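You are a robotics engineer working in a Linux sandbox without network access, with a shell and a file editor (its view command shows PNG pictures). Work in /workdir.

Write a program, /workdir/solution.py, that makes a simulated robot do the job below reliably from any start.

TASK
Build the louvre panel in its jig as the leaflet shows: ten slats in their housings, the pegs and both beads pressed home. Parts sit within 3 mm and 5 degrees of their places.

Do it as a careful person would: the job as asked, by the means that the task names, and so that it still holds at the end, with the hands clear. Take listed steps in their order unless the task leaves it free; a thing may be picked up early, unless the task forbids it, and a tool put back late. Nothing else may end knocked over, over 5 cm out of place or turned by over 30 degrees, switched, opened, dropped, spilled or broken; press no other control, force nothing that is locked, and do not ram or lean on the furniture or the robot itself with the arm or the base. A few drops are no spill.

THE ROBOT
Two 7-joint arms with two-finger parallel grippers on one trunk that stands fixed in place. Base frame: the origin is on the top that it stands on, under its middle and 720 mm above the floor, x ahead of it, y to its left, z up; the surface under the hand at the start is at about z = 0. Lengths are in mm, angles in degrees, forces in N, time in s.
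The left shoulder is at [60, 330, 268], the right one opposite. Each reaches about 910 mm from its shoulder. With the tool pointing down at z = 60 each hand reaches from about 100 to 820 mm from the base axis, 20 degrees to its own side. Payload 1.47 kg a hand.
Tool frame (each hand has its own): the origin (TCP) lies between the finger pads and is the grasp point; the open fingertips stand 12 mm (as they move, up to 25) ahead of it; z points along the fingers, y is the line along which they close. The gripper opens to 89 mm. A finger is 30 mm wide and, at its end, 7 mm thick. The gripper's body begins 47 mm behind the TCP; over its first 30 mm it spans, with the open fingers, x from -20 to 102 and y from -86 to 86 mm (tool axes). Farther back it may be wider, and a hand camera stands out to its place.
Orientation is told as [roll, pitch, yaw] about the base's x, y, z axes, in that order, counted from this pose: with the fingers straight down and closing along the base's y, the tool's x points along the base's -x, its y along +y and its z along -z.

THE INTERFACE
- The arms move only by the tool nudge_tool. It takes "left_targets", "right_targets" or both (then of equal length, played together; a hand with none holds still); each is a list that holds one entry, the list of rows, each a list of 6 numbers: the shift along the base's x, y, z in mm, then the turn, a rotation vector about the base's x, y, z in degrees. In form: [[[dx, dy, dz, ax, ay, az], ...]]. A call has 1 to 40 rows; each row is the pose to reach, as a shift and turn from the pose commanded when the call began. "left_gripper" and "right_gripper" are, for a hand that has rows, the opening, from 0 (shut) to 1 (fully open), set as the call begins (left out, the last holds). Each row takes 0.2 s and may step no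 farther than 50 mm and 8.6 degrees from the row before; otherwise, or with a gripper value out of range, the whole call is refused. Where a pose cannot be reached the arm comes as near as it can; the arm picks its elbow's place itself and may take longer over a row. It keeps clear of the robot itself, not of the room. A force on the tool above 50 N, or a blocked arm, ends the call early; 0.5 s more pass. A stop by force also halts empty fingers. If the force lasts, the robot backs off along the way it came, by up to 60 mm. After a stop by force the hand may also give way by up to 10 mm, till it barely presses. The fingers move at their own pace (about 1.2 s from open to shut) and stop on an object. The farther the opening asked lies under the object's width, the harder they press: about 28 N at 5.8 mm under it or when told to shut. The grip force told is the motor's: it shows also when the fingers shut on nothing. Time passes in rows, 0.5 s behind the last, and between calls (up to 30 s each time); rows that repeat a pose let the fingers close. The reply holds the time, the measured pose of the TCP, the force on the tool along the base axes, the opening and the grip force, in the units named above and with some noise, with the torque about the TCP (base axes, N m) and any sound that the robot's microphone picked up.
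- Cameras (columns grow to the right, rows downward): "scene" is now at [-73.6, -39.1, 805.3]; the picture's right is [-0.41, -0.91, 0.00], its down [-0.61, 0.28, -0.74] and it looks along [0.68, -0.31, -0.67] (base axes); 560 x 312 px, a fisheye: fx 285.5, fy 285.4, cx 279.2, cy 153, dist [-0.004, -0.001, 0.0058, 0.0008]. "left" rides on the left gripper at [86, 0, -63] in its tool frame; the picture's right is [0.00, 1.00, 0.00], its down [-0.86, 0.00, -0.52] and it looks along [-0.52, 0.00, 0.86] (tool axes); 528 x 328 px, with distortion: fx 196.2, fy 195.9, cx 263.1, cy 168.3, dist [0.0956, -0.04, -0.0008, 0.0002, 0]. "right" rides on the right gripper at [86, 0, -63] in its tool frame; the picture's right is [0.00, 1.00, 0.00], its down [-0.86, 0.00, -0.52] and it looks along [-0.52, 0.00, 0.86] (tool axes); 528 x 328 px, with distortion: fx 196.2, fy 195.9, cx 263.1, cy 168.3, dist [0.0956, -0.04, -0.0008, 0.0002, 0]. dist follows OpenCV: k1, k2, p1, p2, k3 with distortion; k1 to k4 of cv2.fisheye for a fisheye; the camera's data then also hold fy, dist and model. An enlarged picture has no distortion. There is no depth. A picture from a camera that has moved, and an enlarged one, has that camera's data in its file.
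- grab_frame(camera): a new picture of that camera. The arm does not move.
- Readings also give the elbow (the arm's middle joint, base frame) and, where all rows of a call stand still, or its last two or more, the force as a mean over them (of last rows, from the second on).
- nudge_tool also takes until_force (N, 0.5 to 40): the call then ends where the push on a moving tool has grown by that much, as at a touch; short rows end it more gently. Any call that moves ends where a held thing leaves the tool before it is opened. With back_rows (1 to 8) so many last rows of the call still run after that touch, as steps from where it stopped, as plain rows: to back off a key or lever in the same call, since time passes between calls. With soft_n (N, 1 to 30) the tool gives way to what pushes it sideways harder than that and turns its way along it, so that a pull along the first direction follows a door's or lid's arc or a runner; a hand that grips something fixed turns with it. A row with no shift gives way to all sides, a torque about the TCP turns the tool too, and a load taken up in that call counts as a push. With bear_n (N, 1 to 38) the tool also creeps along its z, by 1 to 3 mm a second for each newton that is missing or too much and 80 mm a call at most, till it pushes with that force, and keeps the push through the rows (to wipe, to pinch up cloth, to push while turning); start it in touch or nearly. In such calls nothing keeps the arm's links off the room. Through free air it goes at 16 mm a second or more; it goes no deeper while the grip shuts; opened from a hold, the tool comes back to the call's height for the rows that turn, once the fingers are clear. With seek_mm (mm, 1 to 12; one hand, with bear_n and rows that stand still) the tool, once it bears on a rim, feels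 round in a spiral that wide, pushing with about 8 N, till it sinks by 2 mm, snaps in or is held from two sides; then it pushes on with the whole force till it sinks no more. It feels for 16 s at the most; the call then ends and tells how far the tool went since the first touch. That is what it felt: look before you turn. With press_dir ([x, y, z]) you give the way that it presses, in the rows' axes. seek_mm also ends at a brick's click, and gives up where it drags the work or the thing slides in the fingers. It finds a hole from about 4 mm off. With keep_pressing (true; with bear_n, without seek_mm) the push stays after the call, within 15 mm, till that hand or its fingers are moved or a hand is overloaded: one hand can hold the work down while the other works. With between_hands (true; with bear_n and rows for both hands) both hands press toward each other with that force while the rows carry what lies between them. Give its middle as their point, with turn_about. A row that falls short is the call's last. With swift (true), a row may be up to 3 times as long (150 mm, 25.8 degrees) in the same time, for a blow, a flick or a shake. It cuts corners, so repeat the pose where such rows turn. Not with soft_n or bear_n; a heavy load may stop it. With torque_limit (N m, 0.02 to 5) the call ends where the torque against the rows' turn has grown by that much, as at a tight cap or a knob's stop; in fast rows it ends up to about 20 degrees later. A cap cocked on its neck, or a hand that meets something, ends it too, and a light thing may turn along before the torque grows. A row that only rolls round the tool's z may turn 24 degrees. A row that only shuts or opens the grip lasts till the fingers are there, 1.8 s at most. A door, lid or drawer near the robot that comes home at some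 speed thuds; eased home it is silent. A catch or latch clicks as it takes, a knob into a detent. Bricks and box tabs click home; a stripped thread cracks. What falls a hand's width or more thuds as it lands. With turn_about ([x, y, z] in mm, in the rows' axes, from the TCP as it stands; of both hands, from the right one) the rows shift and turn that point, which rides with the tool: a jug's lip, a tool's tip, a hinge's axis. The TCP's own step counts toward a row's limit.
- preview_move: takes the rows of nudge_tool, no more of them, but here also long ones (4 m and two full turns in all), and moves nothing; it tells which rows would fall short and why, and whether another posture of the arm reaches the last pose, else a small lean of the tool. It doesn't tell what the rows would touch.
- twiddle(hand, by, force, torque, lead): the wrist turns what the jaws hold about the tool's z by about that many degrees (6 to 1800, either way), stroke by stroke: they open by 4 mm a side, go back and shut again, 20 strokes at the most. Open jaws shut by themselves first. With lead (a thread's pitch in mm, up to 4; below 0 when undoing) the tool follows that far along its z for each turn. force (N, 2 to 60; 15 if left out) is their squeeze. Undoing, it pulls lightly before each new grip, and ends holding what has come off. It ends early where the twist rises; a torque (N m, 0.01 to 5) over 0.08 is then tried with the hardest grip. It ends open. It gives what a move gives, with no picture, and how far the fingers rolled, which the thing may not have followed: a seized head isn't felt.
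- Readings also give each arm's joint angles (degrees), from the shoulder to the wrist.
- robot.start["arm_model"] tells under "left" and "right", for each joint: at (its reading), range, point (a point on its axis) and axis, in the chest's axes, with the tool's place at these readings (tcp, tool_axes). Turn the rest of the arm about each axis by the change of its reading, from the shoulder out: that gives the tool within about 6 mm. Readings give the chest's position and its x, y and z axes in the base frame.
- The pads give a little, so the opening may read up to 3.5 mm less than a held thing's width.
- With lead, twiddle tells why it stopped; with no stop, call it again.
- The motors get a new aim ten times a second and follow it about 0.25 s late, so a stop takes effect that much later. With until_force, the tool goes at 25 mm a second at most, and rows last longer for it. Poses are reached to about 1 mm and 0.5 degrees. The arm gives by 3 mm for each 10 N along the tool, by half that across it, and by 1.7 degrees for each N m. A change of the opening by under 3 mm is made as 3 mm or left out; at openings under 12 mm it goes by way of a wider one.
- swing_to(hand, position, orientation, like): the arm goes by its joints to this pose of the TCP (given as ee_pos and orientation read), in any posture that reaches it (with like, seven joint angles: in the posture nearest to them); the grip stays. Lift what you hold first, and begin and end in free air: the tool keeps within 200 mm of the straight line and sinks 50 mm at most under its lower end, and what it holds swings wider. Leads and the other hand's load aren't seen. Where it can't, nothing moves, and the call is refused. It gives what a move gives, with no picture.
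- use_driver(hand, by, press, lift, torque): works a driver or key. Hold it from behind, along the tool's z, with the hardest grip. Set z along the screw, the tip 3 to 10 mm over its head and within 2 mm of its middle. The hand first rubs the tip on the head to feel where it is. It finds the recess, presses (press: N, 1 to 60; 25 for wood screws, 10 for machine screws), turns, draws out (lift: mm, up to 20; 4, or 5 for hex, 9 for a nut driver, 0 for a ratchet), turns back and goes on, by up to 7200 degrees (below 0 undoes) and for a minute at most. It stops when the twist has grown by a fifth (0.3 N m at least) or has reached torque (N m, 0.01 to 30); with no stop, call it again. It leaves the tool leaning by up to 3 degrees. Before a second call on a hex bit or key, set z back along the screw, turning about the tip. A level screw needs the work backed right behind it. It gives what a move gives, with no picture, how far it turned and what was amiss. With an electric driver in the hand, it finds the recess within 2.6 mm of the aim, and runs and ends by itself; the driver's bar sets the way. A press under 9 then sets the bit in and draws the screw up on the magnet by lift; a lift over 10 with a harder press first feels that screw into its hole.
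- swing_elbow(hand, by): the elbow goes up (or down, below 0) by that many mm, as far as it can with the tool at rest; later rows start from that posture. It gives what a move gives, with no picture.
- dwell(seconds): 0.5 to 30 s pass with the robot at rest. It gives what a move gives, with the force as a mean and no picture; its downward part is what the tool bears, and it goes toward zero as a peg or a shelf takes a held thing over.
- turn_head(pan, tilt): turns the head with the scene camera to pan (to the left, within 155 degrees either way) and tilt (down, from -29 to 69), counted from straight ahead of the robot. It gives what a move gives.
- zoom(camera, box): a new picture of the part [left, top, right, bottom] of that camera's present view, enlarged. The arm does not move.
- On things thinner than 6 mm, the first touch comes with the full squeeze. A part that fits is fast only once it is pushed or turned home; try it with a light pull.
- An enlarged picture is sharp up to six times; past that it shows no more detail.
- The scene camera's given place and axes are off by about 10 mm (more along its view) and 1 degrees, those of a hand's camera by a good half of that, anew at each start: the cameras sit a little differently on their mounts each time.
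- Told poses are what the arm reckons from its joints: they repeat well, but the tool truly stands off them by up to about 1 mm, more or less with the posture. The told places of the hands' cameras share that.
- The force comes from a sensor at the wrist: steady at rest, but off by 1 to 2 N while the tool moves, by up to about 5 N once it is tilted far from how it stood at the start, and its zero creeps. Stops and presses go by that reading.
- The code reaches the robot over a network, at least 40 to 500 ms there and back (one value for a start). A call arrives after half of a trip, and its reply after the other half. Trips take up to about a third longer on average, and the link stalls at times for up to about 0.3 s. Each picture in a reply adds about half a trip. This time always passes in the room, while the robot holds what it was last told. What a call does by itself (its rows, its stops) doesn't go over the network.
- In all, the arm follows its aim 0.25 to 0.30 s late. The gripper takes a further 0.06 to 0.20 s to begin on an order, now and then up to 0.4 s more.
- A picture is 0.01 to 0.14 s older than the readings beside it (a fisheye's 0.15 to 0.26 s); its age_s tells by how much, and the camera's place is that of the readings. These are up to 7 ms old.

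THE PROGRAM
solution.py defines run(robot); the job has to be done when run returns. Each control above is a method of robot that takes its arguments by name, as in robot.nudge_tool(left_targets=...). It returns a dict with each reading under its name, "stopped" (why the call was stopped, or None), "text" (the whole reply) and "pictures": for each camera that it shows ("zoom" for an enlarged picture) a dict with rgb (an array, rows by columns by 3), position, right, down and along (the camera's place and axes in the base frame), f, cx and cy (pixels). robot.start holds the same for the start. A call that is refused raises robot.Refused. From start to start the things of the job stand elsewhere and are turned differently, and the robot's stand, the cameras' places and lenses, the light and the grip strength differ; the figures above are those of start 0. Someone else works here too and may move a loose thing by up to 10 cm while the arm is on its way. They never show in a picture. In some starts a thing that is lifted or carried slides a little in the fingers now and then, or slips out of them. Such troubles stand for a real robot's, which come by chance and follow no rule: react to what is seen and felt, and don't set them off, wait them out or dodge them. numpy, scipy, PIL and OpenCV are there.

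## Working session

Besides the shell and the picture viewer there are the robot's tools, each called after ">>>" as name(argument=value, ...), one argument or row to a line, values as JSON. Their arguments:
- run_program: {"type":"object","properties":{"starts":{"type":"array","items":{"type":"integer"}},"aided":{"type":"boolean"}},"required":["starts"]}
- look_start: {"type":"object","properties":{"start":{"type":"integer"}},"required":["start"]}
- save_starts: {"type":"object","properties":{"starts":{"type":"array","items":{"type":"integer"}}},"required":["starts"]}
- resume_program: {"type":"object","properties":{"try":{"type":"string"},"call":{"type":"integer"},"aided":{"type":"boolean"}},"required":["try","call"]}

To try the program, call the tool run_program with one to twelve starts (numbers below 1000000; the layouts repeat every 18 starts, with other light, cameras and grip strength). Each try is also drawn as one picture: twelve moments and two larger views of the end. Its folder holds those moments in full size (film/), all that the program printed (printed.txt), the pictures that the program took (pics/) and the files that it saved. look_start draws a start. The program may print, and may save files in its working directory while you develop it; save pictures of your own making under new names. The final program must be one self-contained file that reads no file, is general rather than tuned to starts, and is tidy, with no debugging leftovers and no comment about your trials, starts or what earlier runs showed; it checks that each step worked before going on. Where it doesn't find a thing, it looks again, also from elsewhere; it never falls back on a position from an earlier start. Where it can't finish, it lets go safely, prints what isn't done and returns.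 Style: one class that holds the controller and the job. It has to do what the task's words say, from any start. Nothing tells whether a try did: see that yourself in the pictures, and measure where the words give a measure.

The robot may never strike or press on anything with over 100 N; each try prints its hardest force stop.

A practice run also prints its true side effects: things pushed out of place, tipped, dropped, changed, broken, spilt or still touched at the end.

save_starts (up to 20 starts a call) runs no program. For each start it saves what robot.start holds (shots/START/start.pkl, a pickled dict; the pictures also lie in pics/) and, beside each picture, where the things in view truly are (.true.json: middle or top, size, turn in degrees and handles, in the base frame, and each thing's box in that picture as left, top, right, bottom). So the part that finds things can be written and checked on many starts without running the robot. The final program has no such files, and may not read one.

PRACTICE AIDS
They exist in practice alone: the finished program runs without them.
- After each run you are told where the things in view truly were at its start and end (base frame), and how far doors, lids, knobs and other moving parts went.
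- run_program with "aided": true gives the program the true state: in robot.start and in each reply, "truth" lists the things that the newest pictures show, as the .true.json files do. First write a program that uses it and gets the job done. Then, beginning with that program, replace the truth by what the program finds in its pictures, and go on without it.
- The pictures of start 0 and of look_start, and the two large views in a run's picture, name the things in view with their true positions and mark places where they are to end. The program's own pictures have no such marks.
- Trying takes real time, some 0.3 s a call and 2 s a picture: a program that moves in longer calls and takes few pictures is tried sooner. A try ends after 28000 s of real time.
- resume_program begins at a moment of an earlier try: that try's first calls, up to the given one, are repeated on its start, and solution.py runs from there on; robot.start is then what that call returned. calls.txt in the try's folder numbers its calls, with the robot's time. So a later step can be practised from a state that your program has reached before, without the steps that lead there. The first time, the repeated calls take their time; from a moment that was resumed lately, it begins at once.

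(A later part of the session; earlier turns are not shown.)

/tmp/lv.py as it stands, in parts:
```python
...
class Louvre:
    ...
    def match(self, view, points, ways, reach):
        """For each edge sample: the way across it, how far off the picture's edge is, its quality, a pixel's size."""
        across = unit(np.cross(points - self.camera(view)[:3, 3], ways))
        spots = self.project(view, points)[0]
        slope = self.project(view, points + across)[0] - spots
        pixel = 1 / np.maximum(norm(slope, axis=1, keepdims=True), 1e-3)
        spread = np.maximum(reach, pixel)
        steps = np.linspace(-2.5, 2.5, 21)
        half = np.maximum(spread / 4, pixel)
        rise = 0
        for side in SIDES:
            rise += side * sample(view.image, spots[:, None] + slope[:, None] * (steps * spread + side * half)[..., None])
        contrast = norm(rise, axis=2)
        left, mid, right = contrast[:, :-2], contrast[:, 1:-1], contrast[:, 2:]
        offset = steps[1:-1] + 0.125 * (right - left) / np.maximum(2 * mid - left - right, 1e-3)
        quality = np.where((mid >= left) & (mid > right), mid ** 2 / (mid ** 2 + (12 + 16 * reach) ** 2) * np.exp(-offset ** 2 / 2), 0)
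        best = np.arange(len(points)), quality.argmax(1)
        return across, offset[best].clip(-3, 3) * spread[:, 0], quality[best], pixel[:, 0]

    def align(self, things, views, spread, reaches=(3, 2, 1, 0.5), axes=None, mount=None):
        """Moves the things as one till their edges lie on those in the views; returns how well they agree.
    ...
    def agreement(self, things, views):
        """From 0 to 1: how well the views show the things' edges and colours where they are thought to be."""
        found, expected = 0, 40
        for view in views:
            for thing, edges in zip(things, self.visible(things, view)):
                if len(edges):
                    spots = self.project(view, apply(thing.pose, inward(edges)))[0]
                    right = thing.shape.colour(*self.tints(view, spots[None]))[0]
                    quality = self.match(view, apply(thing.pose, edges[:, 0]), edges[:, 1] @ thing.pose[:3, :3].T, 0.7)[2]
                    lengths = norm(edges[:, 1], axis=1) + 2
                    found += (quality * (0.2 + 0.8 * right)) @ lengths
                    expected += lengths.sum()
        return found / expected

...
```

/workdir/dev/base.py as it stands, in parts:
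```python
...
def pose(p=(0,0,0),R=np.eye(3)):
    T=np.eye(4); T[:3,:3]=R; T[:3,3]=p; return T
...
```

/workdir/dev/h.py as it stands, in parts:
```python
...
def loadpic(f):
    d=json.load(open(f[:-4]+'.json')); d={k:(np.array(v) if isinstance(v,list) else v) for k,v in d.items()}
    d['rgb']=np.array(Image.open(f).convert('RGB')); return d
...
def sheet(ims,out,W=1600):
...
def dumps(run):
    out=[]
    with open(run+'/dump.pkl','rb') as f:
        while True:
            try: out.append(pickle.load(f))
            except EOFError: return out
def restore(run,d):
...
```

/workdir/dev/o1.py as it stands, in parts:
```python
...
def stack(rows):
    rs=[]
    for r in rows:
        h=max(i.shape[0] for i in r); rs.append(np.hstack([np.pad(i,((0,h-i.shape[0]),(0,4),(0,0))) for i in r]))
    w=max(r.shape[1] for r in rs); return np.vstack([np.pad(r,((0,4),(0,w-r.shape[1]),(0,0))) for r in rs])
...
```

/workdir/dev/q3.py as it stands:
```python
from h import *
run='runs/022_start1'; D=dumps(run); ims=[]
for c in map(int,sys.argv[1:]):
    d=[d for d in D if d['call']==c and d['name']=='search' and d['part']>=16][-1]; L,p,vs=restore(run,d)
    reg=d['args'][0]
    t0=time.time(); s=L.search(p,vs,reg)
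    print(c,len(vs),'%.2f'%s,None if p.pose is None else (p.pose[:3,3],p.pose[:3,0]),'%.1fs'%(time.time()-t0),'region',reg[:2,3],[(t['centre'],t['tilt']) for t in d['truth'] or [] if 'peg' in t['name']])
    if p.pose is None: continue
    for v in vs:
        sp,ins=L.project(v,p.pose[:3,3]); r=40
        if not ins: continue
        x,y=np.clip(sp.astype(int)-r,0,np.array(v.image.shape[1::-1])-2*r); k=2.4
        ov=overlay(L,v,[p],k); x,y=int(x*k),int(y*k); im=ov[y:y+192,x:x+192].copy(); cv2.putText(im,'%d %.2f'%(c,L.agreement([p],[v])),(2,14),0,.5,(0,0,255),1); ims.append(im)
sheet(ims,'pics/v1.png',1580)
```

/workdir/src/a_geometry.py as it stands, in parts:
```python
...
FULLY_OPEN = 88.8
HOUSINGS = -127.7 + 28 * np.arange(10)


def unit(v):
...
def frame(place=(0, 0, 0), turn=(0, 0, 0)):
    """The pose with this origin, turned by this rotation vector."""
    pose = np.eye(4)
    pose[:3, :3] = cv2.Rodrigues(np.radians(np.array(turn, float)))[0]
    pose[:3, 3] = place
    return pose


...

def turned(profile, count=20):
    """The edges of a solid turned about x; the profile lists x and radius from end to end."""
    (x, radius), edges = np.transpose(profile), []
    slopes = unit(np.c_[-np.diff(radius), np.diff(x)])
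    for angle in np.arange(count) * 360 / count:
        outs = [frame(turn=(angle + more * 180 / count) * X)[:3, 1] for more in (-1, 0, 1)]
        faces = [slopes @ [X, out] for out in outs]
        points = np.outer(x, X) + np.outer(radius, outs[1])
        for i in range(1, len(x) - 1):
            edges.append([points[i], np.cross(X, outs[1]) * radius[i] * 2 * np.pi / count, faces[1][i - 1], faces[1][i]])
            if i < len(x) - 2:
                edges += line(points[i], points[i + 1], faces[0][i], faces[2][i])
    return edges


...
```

View /workdir/pics/v1.png

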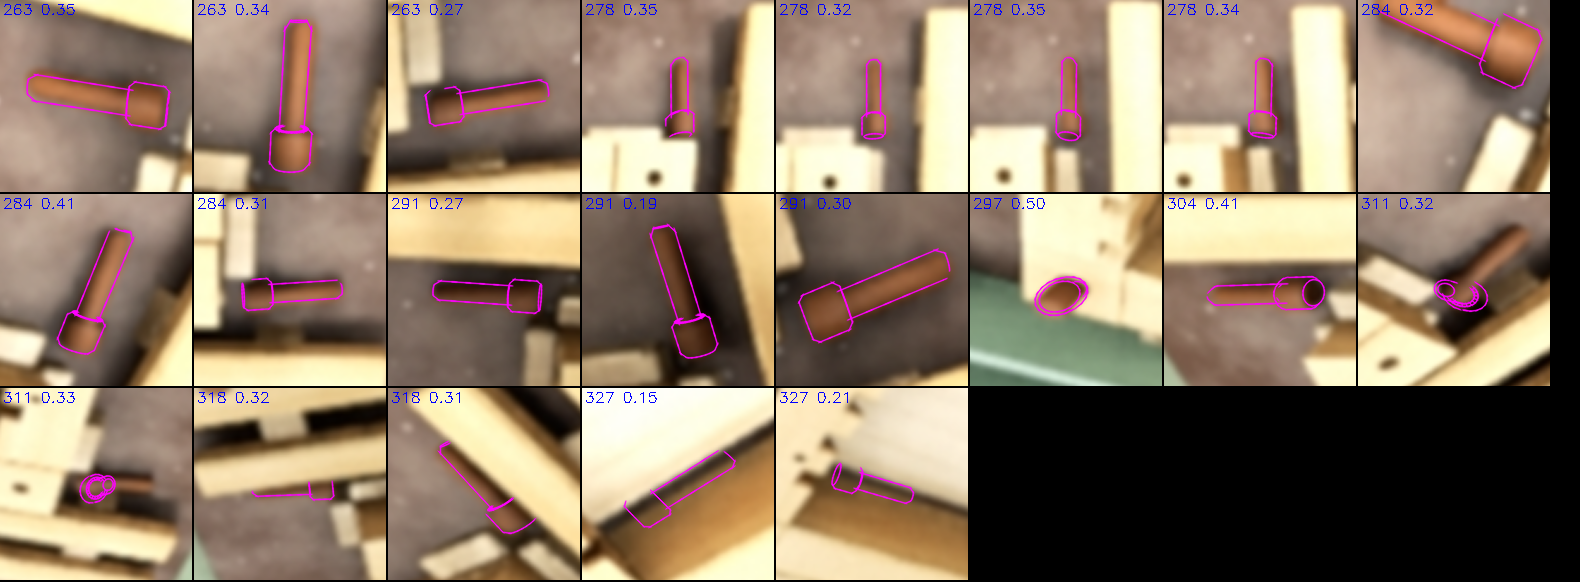

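```bash
cd /workdir; cat dev/l2.py | head -40; ls runs/015_start4 runs/015_start4/pics | head -20; grep -h -i "leaflet\|touch" runs/01[56]_*/*.txt | grep -v "^touch\|TOUCH" | sort | uniq -c | head
```

```text
from h import *
def ray(f,u,v):
    p=loadpic(glob.glob('runs/023_start1/pics/%s_*.png'%f)[0]); K=np.array([[p['f'],0,p['cx']],[0,p.get('fy',p['f']),p['cy']],[0,0,1]])
    x,y=cv2.undistortPoints(np.array([[[u,v]]],float),K,np.array(p.get('dist',[0]*5),float))[0,0]
    T=frame(p['position']); T[:3,:3]=np.c_[p['right'],p['down'],p['along']]; T=T@frame((-3.7,2.9,6.7),(.5,-.4,0))
    return T[:3,3],unit(T[:3,:3]@[x,y,1])
def tri(*a):
    R=[ray(*x) for x in a]; A=sum(np.eye(3)-np.outer(d,d) for o,d in R); P=np.linalg.solve(A,sum((np.eye(3)-np.outer(d,d))@o for o,d in R))
    return P,[round(norm(np.cross(P-o,d)),1) for o,d in R]
print(tri(('073',265,146),('076',272,143),('080',262,146)))
print(tri(('072',54,203),('075',144,112),('079',28,218)))
print('bottom',tri(('072',320,141),('075',342,77),('079',314,111)))
# bulge: capsule lateral offset c, radius r
S=SHOULDERS['right']; j1,j2=np.radians([-4.4,31]); f=np.array([np.cos(j1),np.sin(j1),0]); l=np.cross(Z,f); u=f*np.sin(j2)+Z*np.cos(j2)
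from scipy.optimize import least_squares
sil=[('073',113,150),('073',118,200),('073',131,260),('080',115,150),('080',120,220),('080',128,290),('076',103,150),('076',125,225),('076',150,275),('076',160,94),('073',210,170),('080',204,185)]
def dist(x,o,d):
    s=np.linspace(0,150,151)[:,None]; return norm(np.cross(S+l*x[0]+u*s-o,d),axis=1).min()-x[1]
r=least_squares(lambda x:[dist(x,*ray(*a)) for a in sil],[80,45]); print(r.x,r.fun)
runs/015_start4:
calls.txt
film
film.png
pics
printed.txt
solution.py

runs/015_start4/pics:
000_left.json
000_left.png
000_right.json
000_right.png
000_scene.json
000_scene.png
007_right.json
007_right.png
009_right.json
009_right.png
012_right.json
      1 seek r [414.7, -336.9, 77.1] [3.7, 1.1, -179.4] F [-0.6, 0.3, -1.7] T [0.05, -0.01, -0.03] w 13.2 27.9 J [8, -6, -8, 153, -8, 33, 6] row 11 (right hand): it sank and bears again, or is held fro ['the right tool went since the first touch: [-0.5, 4.0, -10.4]']
      1 seek r [414.7, -6.3, 86.2] [0.4, 0.6, 180.0] F [-0.6, -0.6, 0.9] T [-0.02, -0.04, 0.01] w 12.7 28.1 J [29, 14, 14, 125, -6, 41, 47] row 11 (right hand): it sank and bears again, or is held fro ['the right tool went since the first touch: [-0.6, 0.1, -6.6]']
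      1 seek r [414.8, 43.9, 86.3] [0.2, 0.4, -179.7] F [-0.3, -0.6, 1.0] T [0.09, -0.02, 0.01] w 12.8 27.7 J [34, 20, 14, 117, -7, 44, 51] row 11 (right hand): it sank and bears again, or is held fro ['the right tool went since the first touch: [-1.1, 0.2, -17.9]']
      1 seek r [415.1, -397.9, 86.0] [-0.2, -0.2, -179.8] F [-0.4, 0.6, 0.4] T [-0.02, -0.01, 0.0] w 12.9 27.2 J [0, -6, -12, 150, -2, 36, -10] row 11 (right hand): it sank and bears again, or is held fro ['the right tool went since the first touch: [-1.6, -0.1, -6.6]']
      1 seek r [415.3, -294.8, 84.3] [0.9, -0.3, 179.9] F [-0.3, -2.3, -0.2] T [0.06, -0.03, 0.02] w 12.9 28.0 J [3, -6, 3, 151, -1, 36, 7] row 11 (right hand): it sank and bears again, or is held fro ['the right tool went since the first touch: [-0.8, 2.5, -8.7]']
      1 seek r [415.3, 43.3, 86.2] [0.3, -0.1, 180.0] F [-0.6, -0.7, 0.0] T [0.1, -0.04, -0.01] w 12.8 27.8 J [17, 22, 31, 116, -16, 46, 58] row 11 (right hand): it sank and bears again, or is held fro ['the right tool went since the first touch: [0.2, 0.0, -6.1]']
      1 seek r [415.6, -297.2, 87.8] [0.1, 0.5, 179.9] F [-0.6, -0.6, 0.9] T [0.08, -0.08, 0.0] w 12.8 28.3 J [-9, -8, 14, 151, 3, 36, 3] row 11 (right hand): it sank and bears again, or is held fro ['the right tool went since the first touch: [-0.2, -0.1, -5.8]']
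      1 seek r [415.6, -297.3, 83.3] [-0.1, -1.1, -179.1] F [-2.5, 1.7, 8.0] T [0.03, 0.05, -0.02] w 12.8 27.7 J [3, -6, 2, 150, 1, 37, 4]  ['the right tool went since the first touch: [-0.7, -0.3, -9.9]']
      1 seek r [416.1, -55.8, 86.7] [0.7, -0.3, -179.8] F [0.6, -0.1, 0.3] T [0.03, 0.02, 0.0] w 12.9 28.1 J [31, 9, 7, 131, -2, 40, 39] row 11 (right hand): it sank and bears again, or is held fro ['the right tool went since the first touch: [0.5, 0.7, -6.4]']
      1 seek r [416.4, 42.8, 102.3] [-0.3, 0.4, 178.8] F [-0.6, 2.1, 6.9] T [0.11, -0.03, -0.01] w 12.8 27.7 J [32, 18, 14, 117, -6, 46, 52]  ['the right tool went since the first touch: [1.0, -0.7, -3.3]']
```

```bash
cd /workdir; cat > dev/l3.py <<'E'
from h import *
ims=[]
for k in range(18):
    run=glob.glob('runs/01[56]_start%d'%k)[0]
    xs,ys=np.meshgrid(np.arange(400,180,-1.5),np.arange(600,-720,-1.5),indexing='ij'); P=np.stack([xs,ys,0*xs],-1)
    out=np.zeros(xs.shape+(3,),np.uint8); best=np.full(xs.shape,9.)
    for f in sorted(glob.glob(run+'/pics/*t.png'))[2:24]:
        p=loadpic(f); R=np.c_[p['right'],p['down'],p['along']]; q=(P-p['position'])@R
        if p['position'][2]<230: continue
        n=q[...,:2]/np.maximum(q[...,2:],1); r2=(n**2).sum(-1,keepdims=True); d=p['dist']
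        uv=n*(1+d[0]*r2+d[1]*r2**2)*p['f']+[p['cx'],p['cy']]
        ok=(q[...,2]>20)&(r2[...,0]<2.2)&(uv[...,0]>2)&(uv[...,0]<525)&(uv[...,1]>2)&(uv[...,1]<325)
        im=cv2.remap(p['rgb'],uv.astype(np.float32),None,cv2.INTER_LINEAR)
        c=r2[...,0]+5*(im.max(-1)<70); m=ok&(c<best); out[m]=im[m]; best[m]=c[m]
    for y in range(-600,601,200): cv2.putText(out,str(y),(int((600-y)/1.5),10),0,.35,(255,0,0),1); out[:14,min(int((600-y)/1.5),879)]=(255,0,0)
    for x in (300,): out[int((400-x)/1.5),::6]=(255,0,255)
    cv2.putText(out,str(k),(4,140),0,.7,(255,255,0),2); ims.append(out)
sheet(ims,'pics/v1.png',1770)
E
python3 dev/l3.py
```

```text
(no output)
```

View /workdir/pics/v1.png

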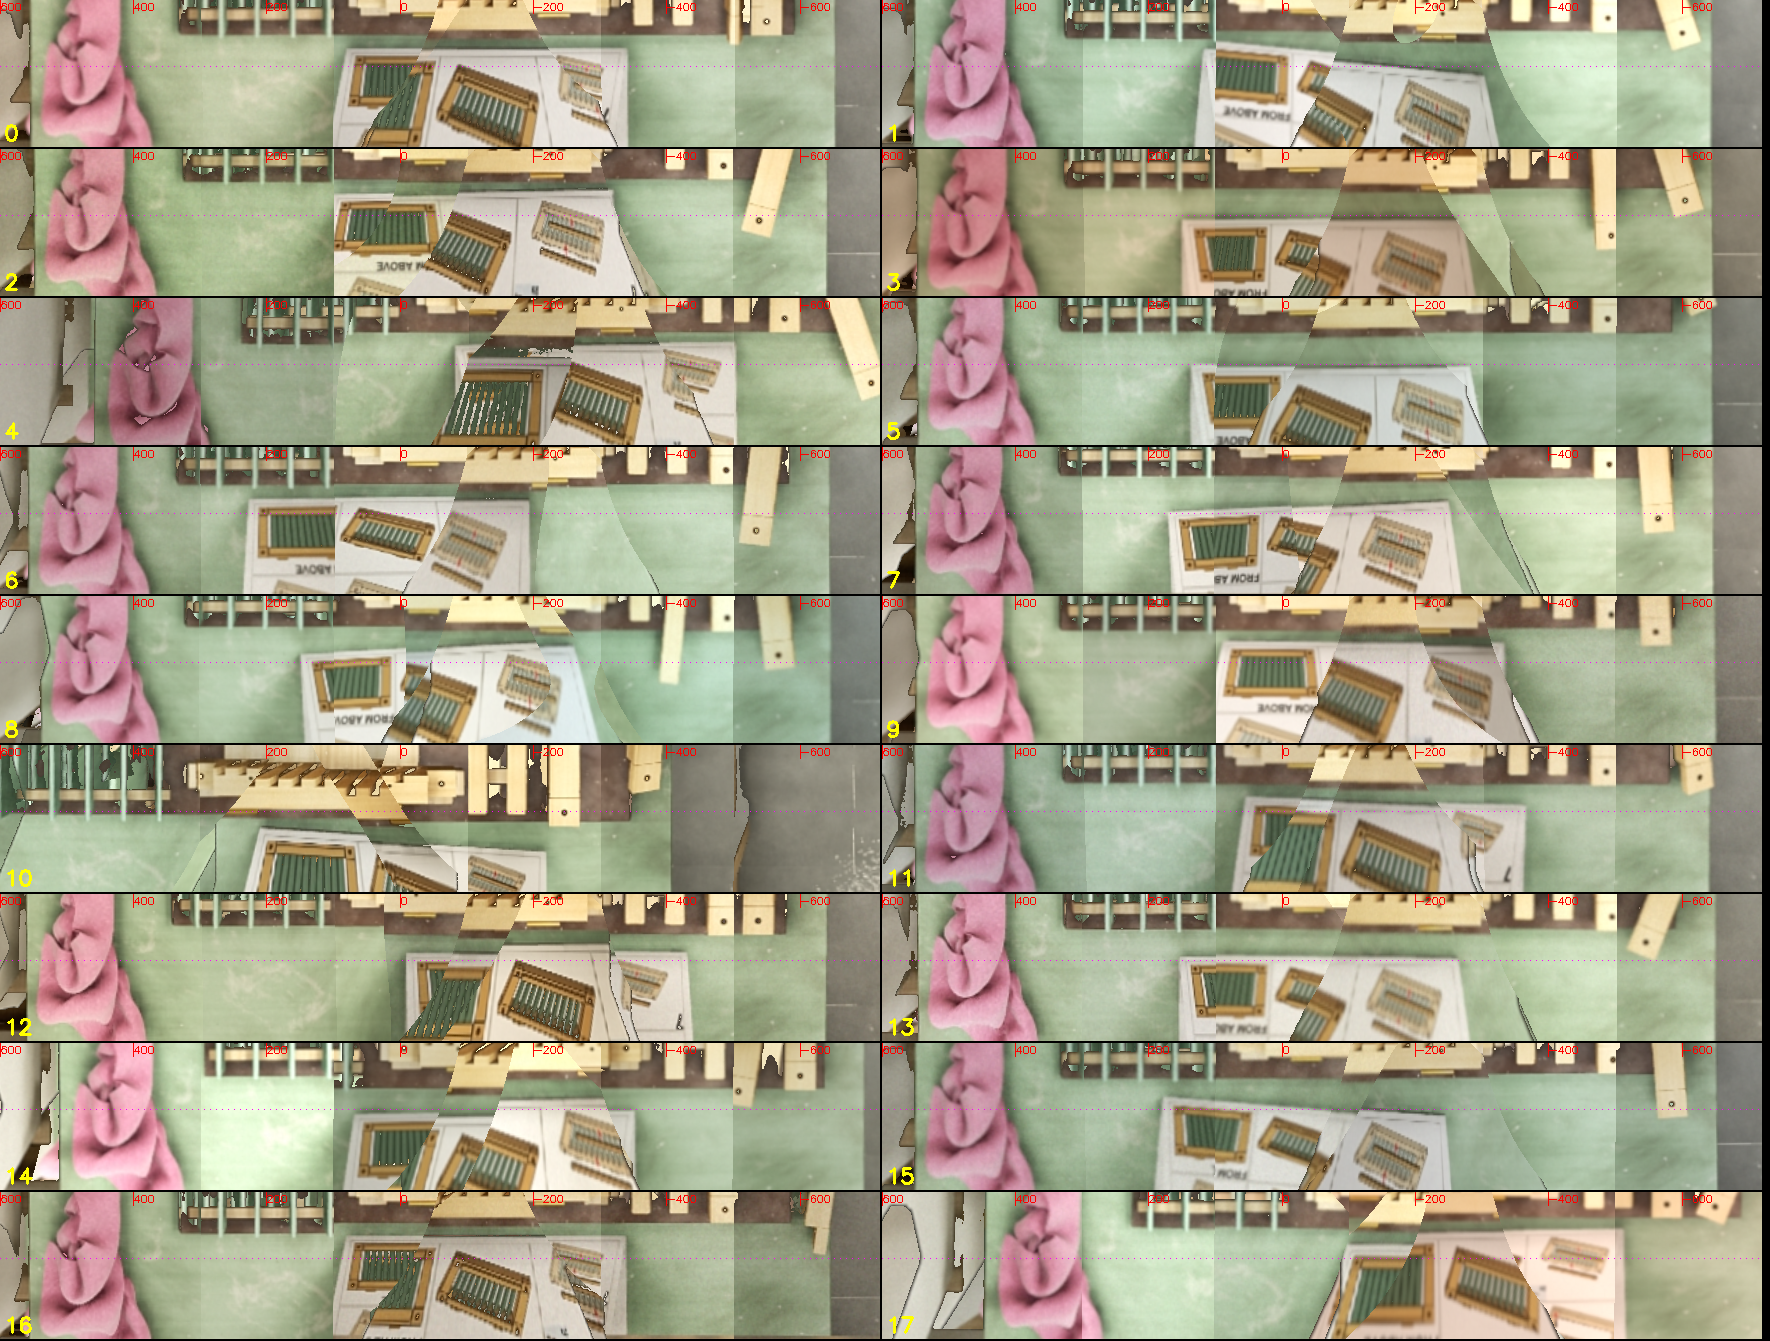

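```bash
cd /workdir; python3 - <<'E'
s=open('src/a_geometry.py').read()
s=s.replace("def turned(profile, count=20):","def turned(profile, count=16):")
s=s.replace("HOUSINGS = -127.7 + 28 * np.arange(10)\n","HOUSINGS = -127.7 + 28 * np.arange(10)\nVIVID = 2.5 * np.eye(3) - 0.5\n")
open('src/a_geometry.py','w').write(s)
s=open('src/c_vision.py').read()
s=s.replace("contrast = norm(rise, axis=2)","contrast = norm(rise @ VIVID, axis=2)")
s=s.replace("lengths = norm(edges[:, 1], axis=1) + 2","lengths = norm(edges[:, 1], axis=1) + 1")
open('src/c_vision.py','w').write(s)
E
python3 dev/q3.py 263 278 284 291 297 304 311 318 327 | cut -c1-100
cat > dev/q4.py <<'E'
from h import *
import lv
run='runs/022_start1'; D=dumps(run)
for k in (1,2.5,3.5):
    lv.VIVID=k*np.eye(3)+(1-k)/3; out=[]
    for c in (42,44,49,54,60,66,71,84,263):
        d=next(d for d in D if d['call']==c); L,p,vs=restore(run,d)
        if c==263:
            p.pose=frame((627,-326,20.5),185*Z)@frame(turn=-4*Y); s=L.align([p],vs,[3]*6)
        else: s=L.align([p],vs,[3]*6)
        P=p.pose.copy(); w=[]
        for sh in ((0,9,0),(0,-12,0),(30,15,0)):
            p.pose=P@frame(sh); w.append(L.align([p],vs,[1]*6,(1,.5)))
        out.append('%.2f/%.2f'%(s,max(w)))
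    d=next(d for d in D if d['call']==40); L,p,vs=restore(run,d)
    print(k,*out,'|',*['%.2f'%L.agreement([q],vs) for q in L.parts if q.pose is not None])
E
python3 dev/q4.py
```

```text
263 3 0.53 (array([ 626.32, -325.57,   22.02]), array([-1.  , -0.06,  0.05])) 1.4s region [ 579.91 -
278 6 0.55 (array([ 625.74, -325.23,   21.06]), array([-0.99, -0.03,  0.13])) 2.4s region [507.66 -9
284 3 0.52 (array([ 626.13, -326.31,   19.36]), array([-0.99, -0.02,  0.11])) 1.4s region [ 607.78 -
291 3 0.45 (array([ 626.8 , -325.49,   21.07]), array([-1.  , -0.05,  0.09])) 1.4s region [ 607.99 -
297 3 0.49 (array([569.31,  19.89,  64.74]), array([-0.26, -0.81,  0.53])) 0.9s region [ 407.78 -216
304 3 0.51 (array([ 628.86, -324.66,   18.69]), array([-1.  , -0.06,  0.06])) 1.0s region [ 407.99 -
311 3 0.52 (array([ 625.95, -324.67,   21.17]), array([-0.95,  0.19,  0.24])) 1.1s region [607.57 -3
318 3 0.48 (array([ 627.75, -325.7 ,   20.83]), array([-1.  ,  0.05,  0.04])) 1.1s region [ 608.19 -
327 3 0.23 (array([ 621.47, -327.35,   20.45]), array([ 0.91,  0.42, -0.01])) 1.0s region [407.57 -3
1 0.72/0.14 0.74/0.13 0.75/0.12 0.73/0.11 0.60/0.25 0.84/0.12 0.71/0.11 0.60/0.13 0.35/0.06 | 0.58 0.53 0.75 0.64 0.64 0.70 0.64 0.66 0.74 0.61 0.66 0.62 0.68 0.71 0.63 0.55 0.59 0.58 0.58
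2.5 0.72/0.16 0.74/0.15 0.79/0.11 0.73/0.13 0.67/0.26 0.87/0.14 0.80/0.13 0.63/0.15 0.51/0.10 | 0.61 0.57 0.78 0.66 0.67 0.74 0.68 0.69 0.77 0.65 0.70 0.65 0.72 0.76 0.67 0.57 0.59 0.59 0.60
3.5 0.72/0.17 0.75/0.17 0.81/0.11 0.74/0.14 0.70/0.28 0.88/0.14 0.83/0.12 0.64/0.18 0.59/0.12 | 0.62 0.59 0.80 0.68 0.68 0.76 0.70 0.71 0.79 0.67 0.72 0.67 0.74 0.78 0.70 0.58 0.59 0.59 0.60
```

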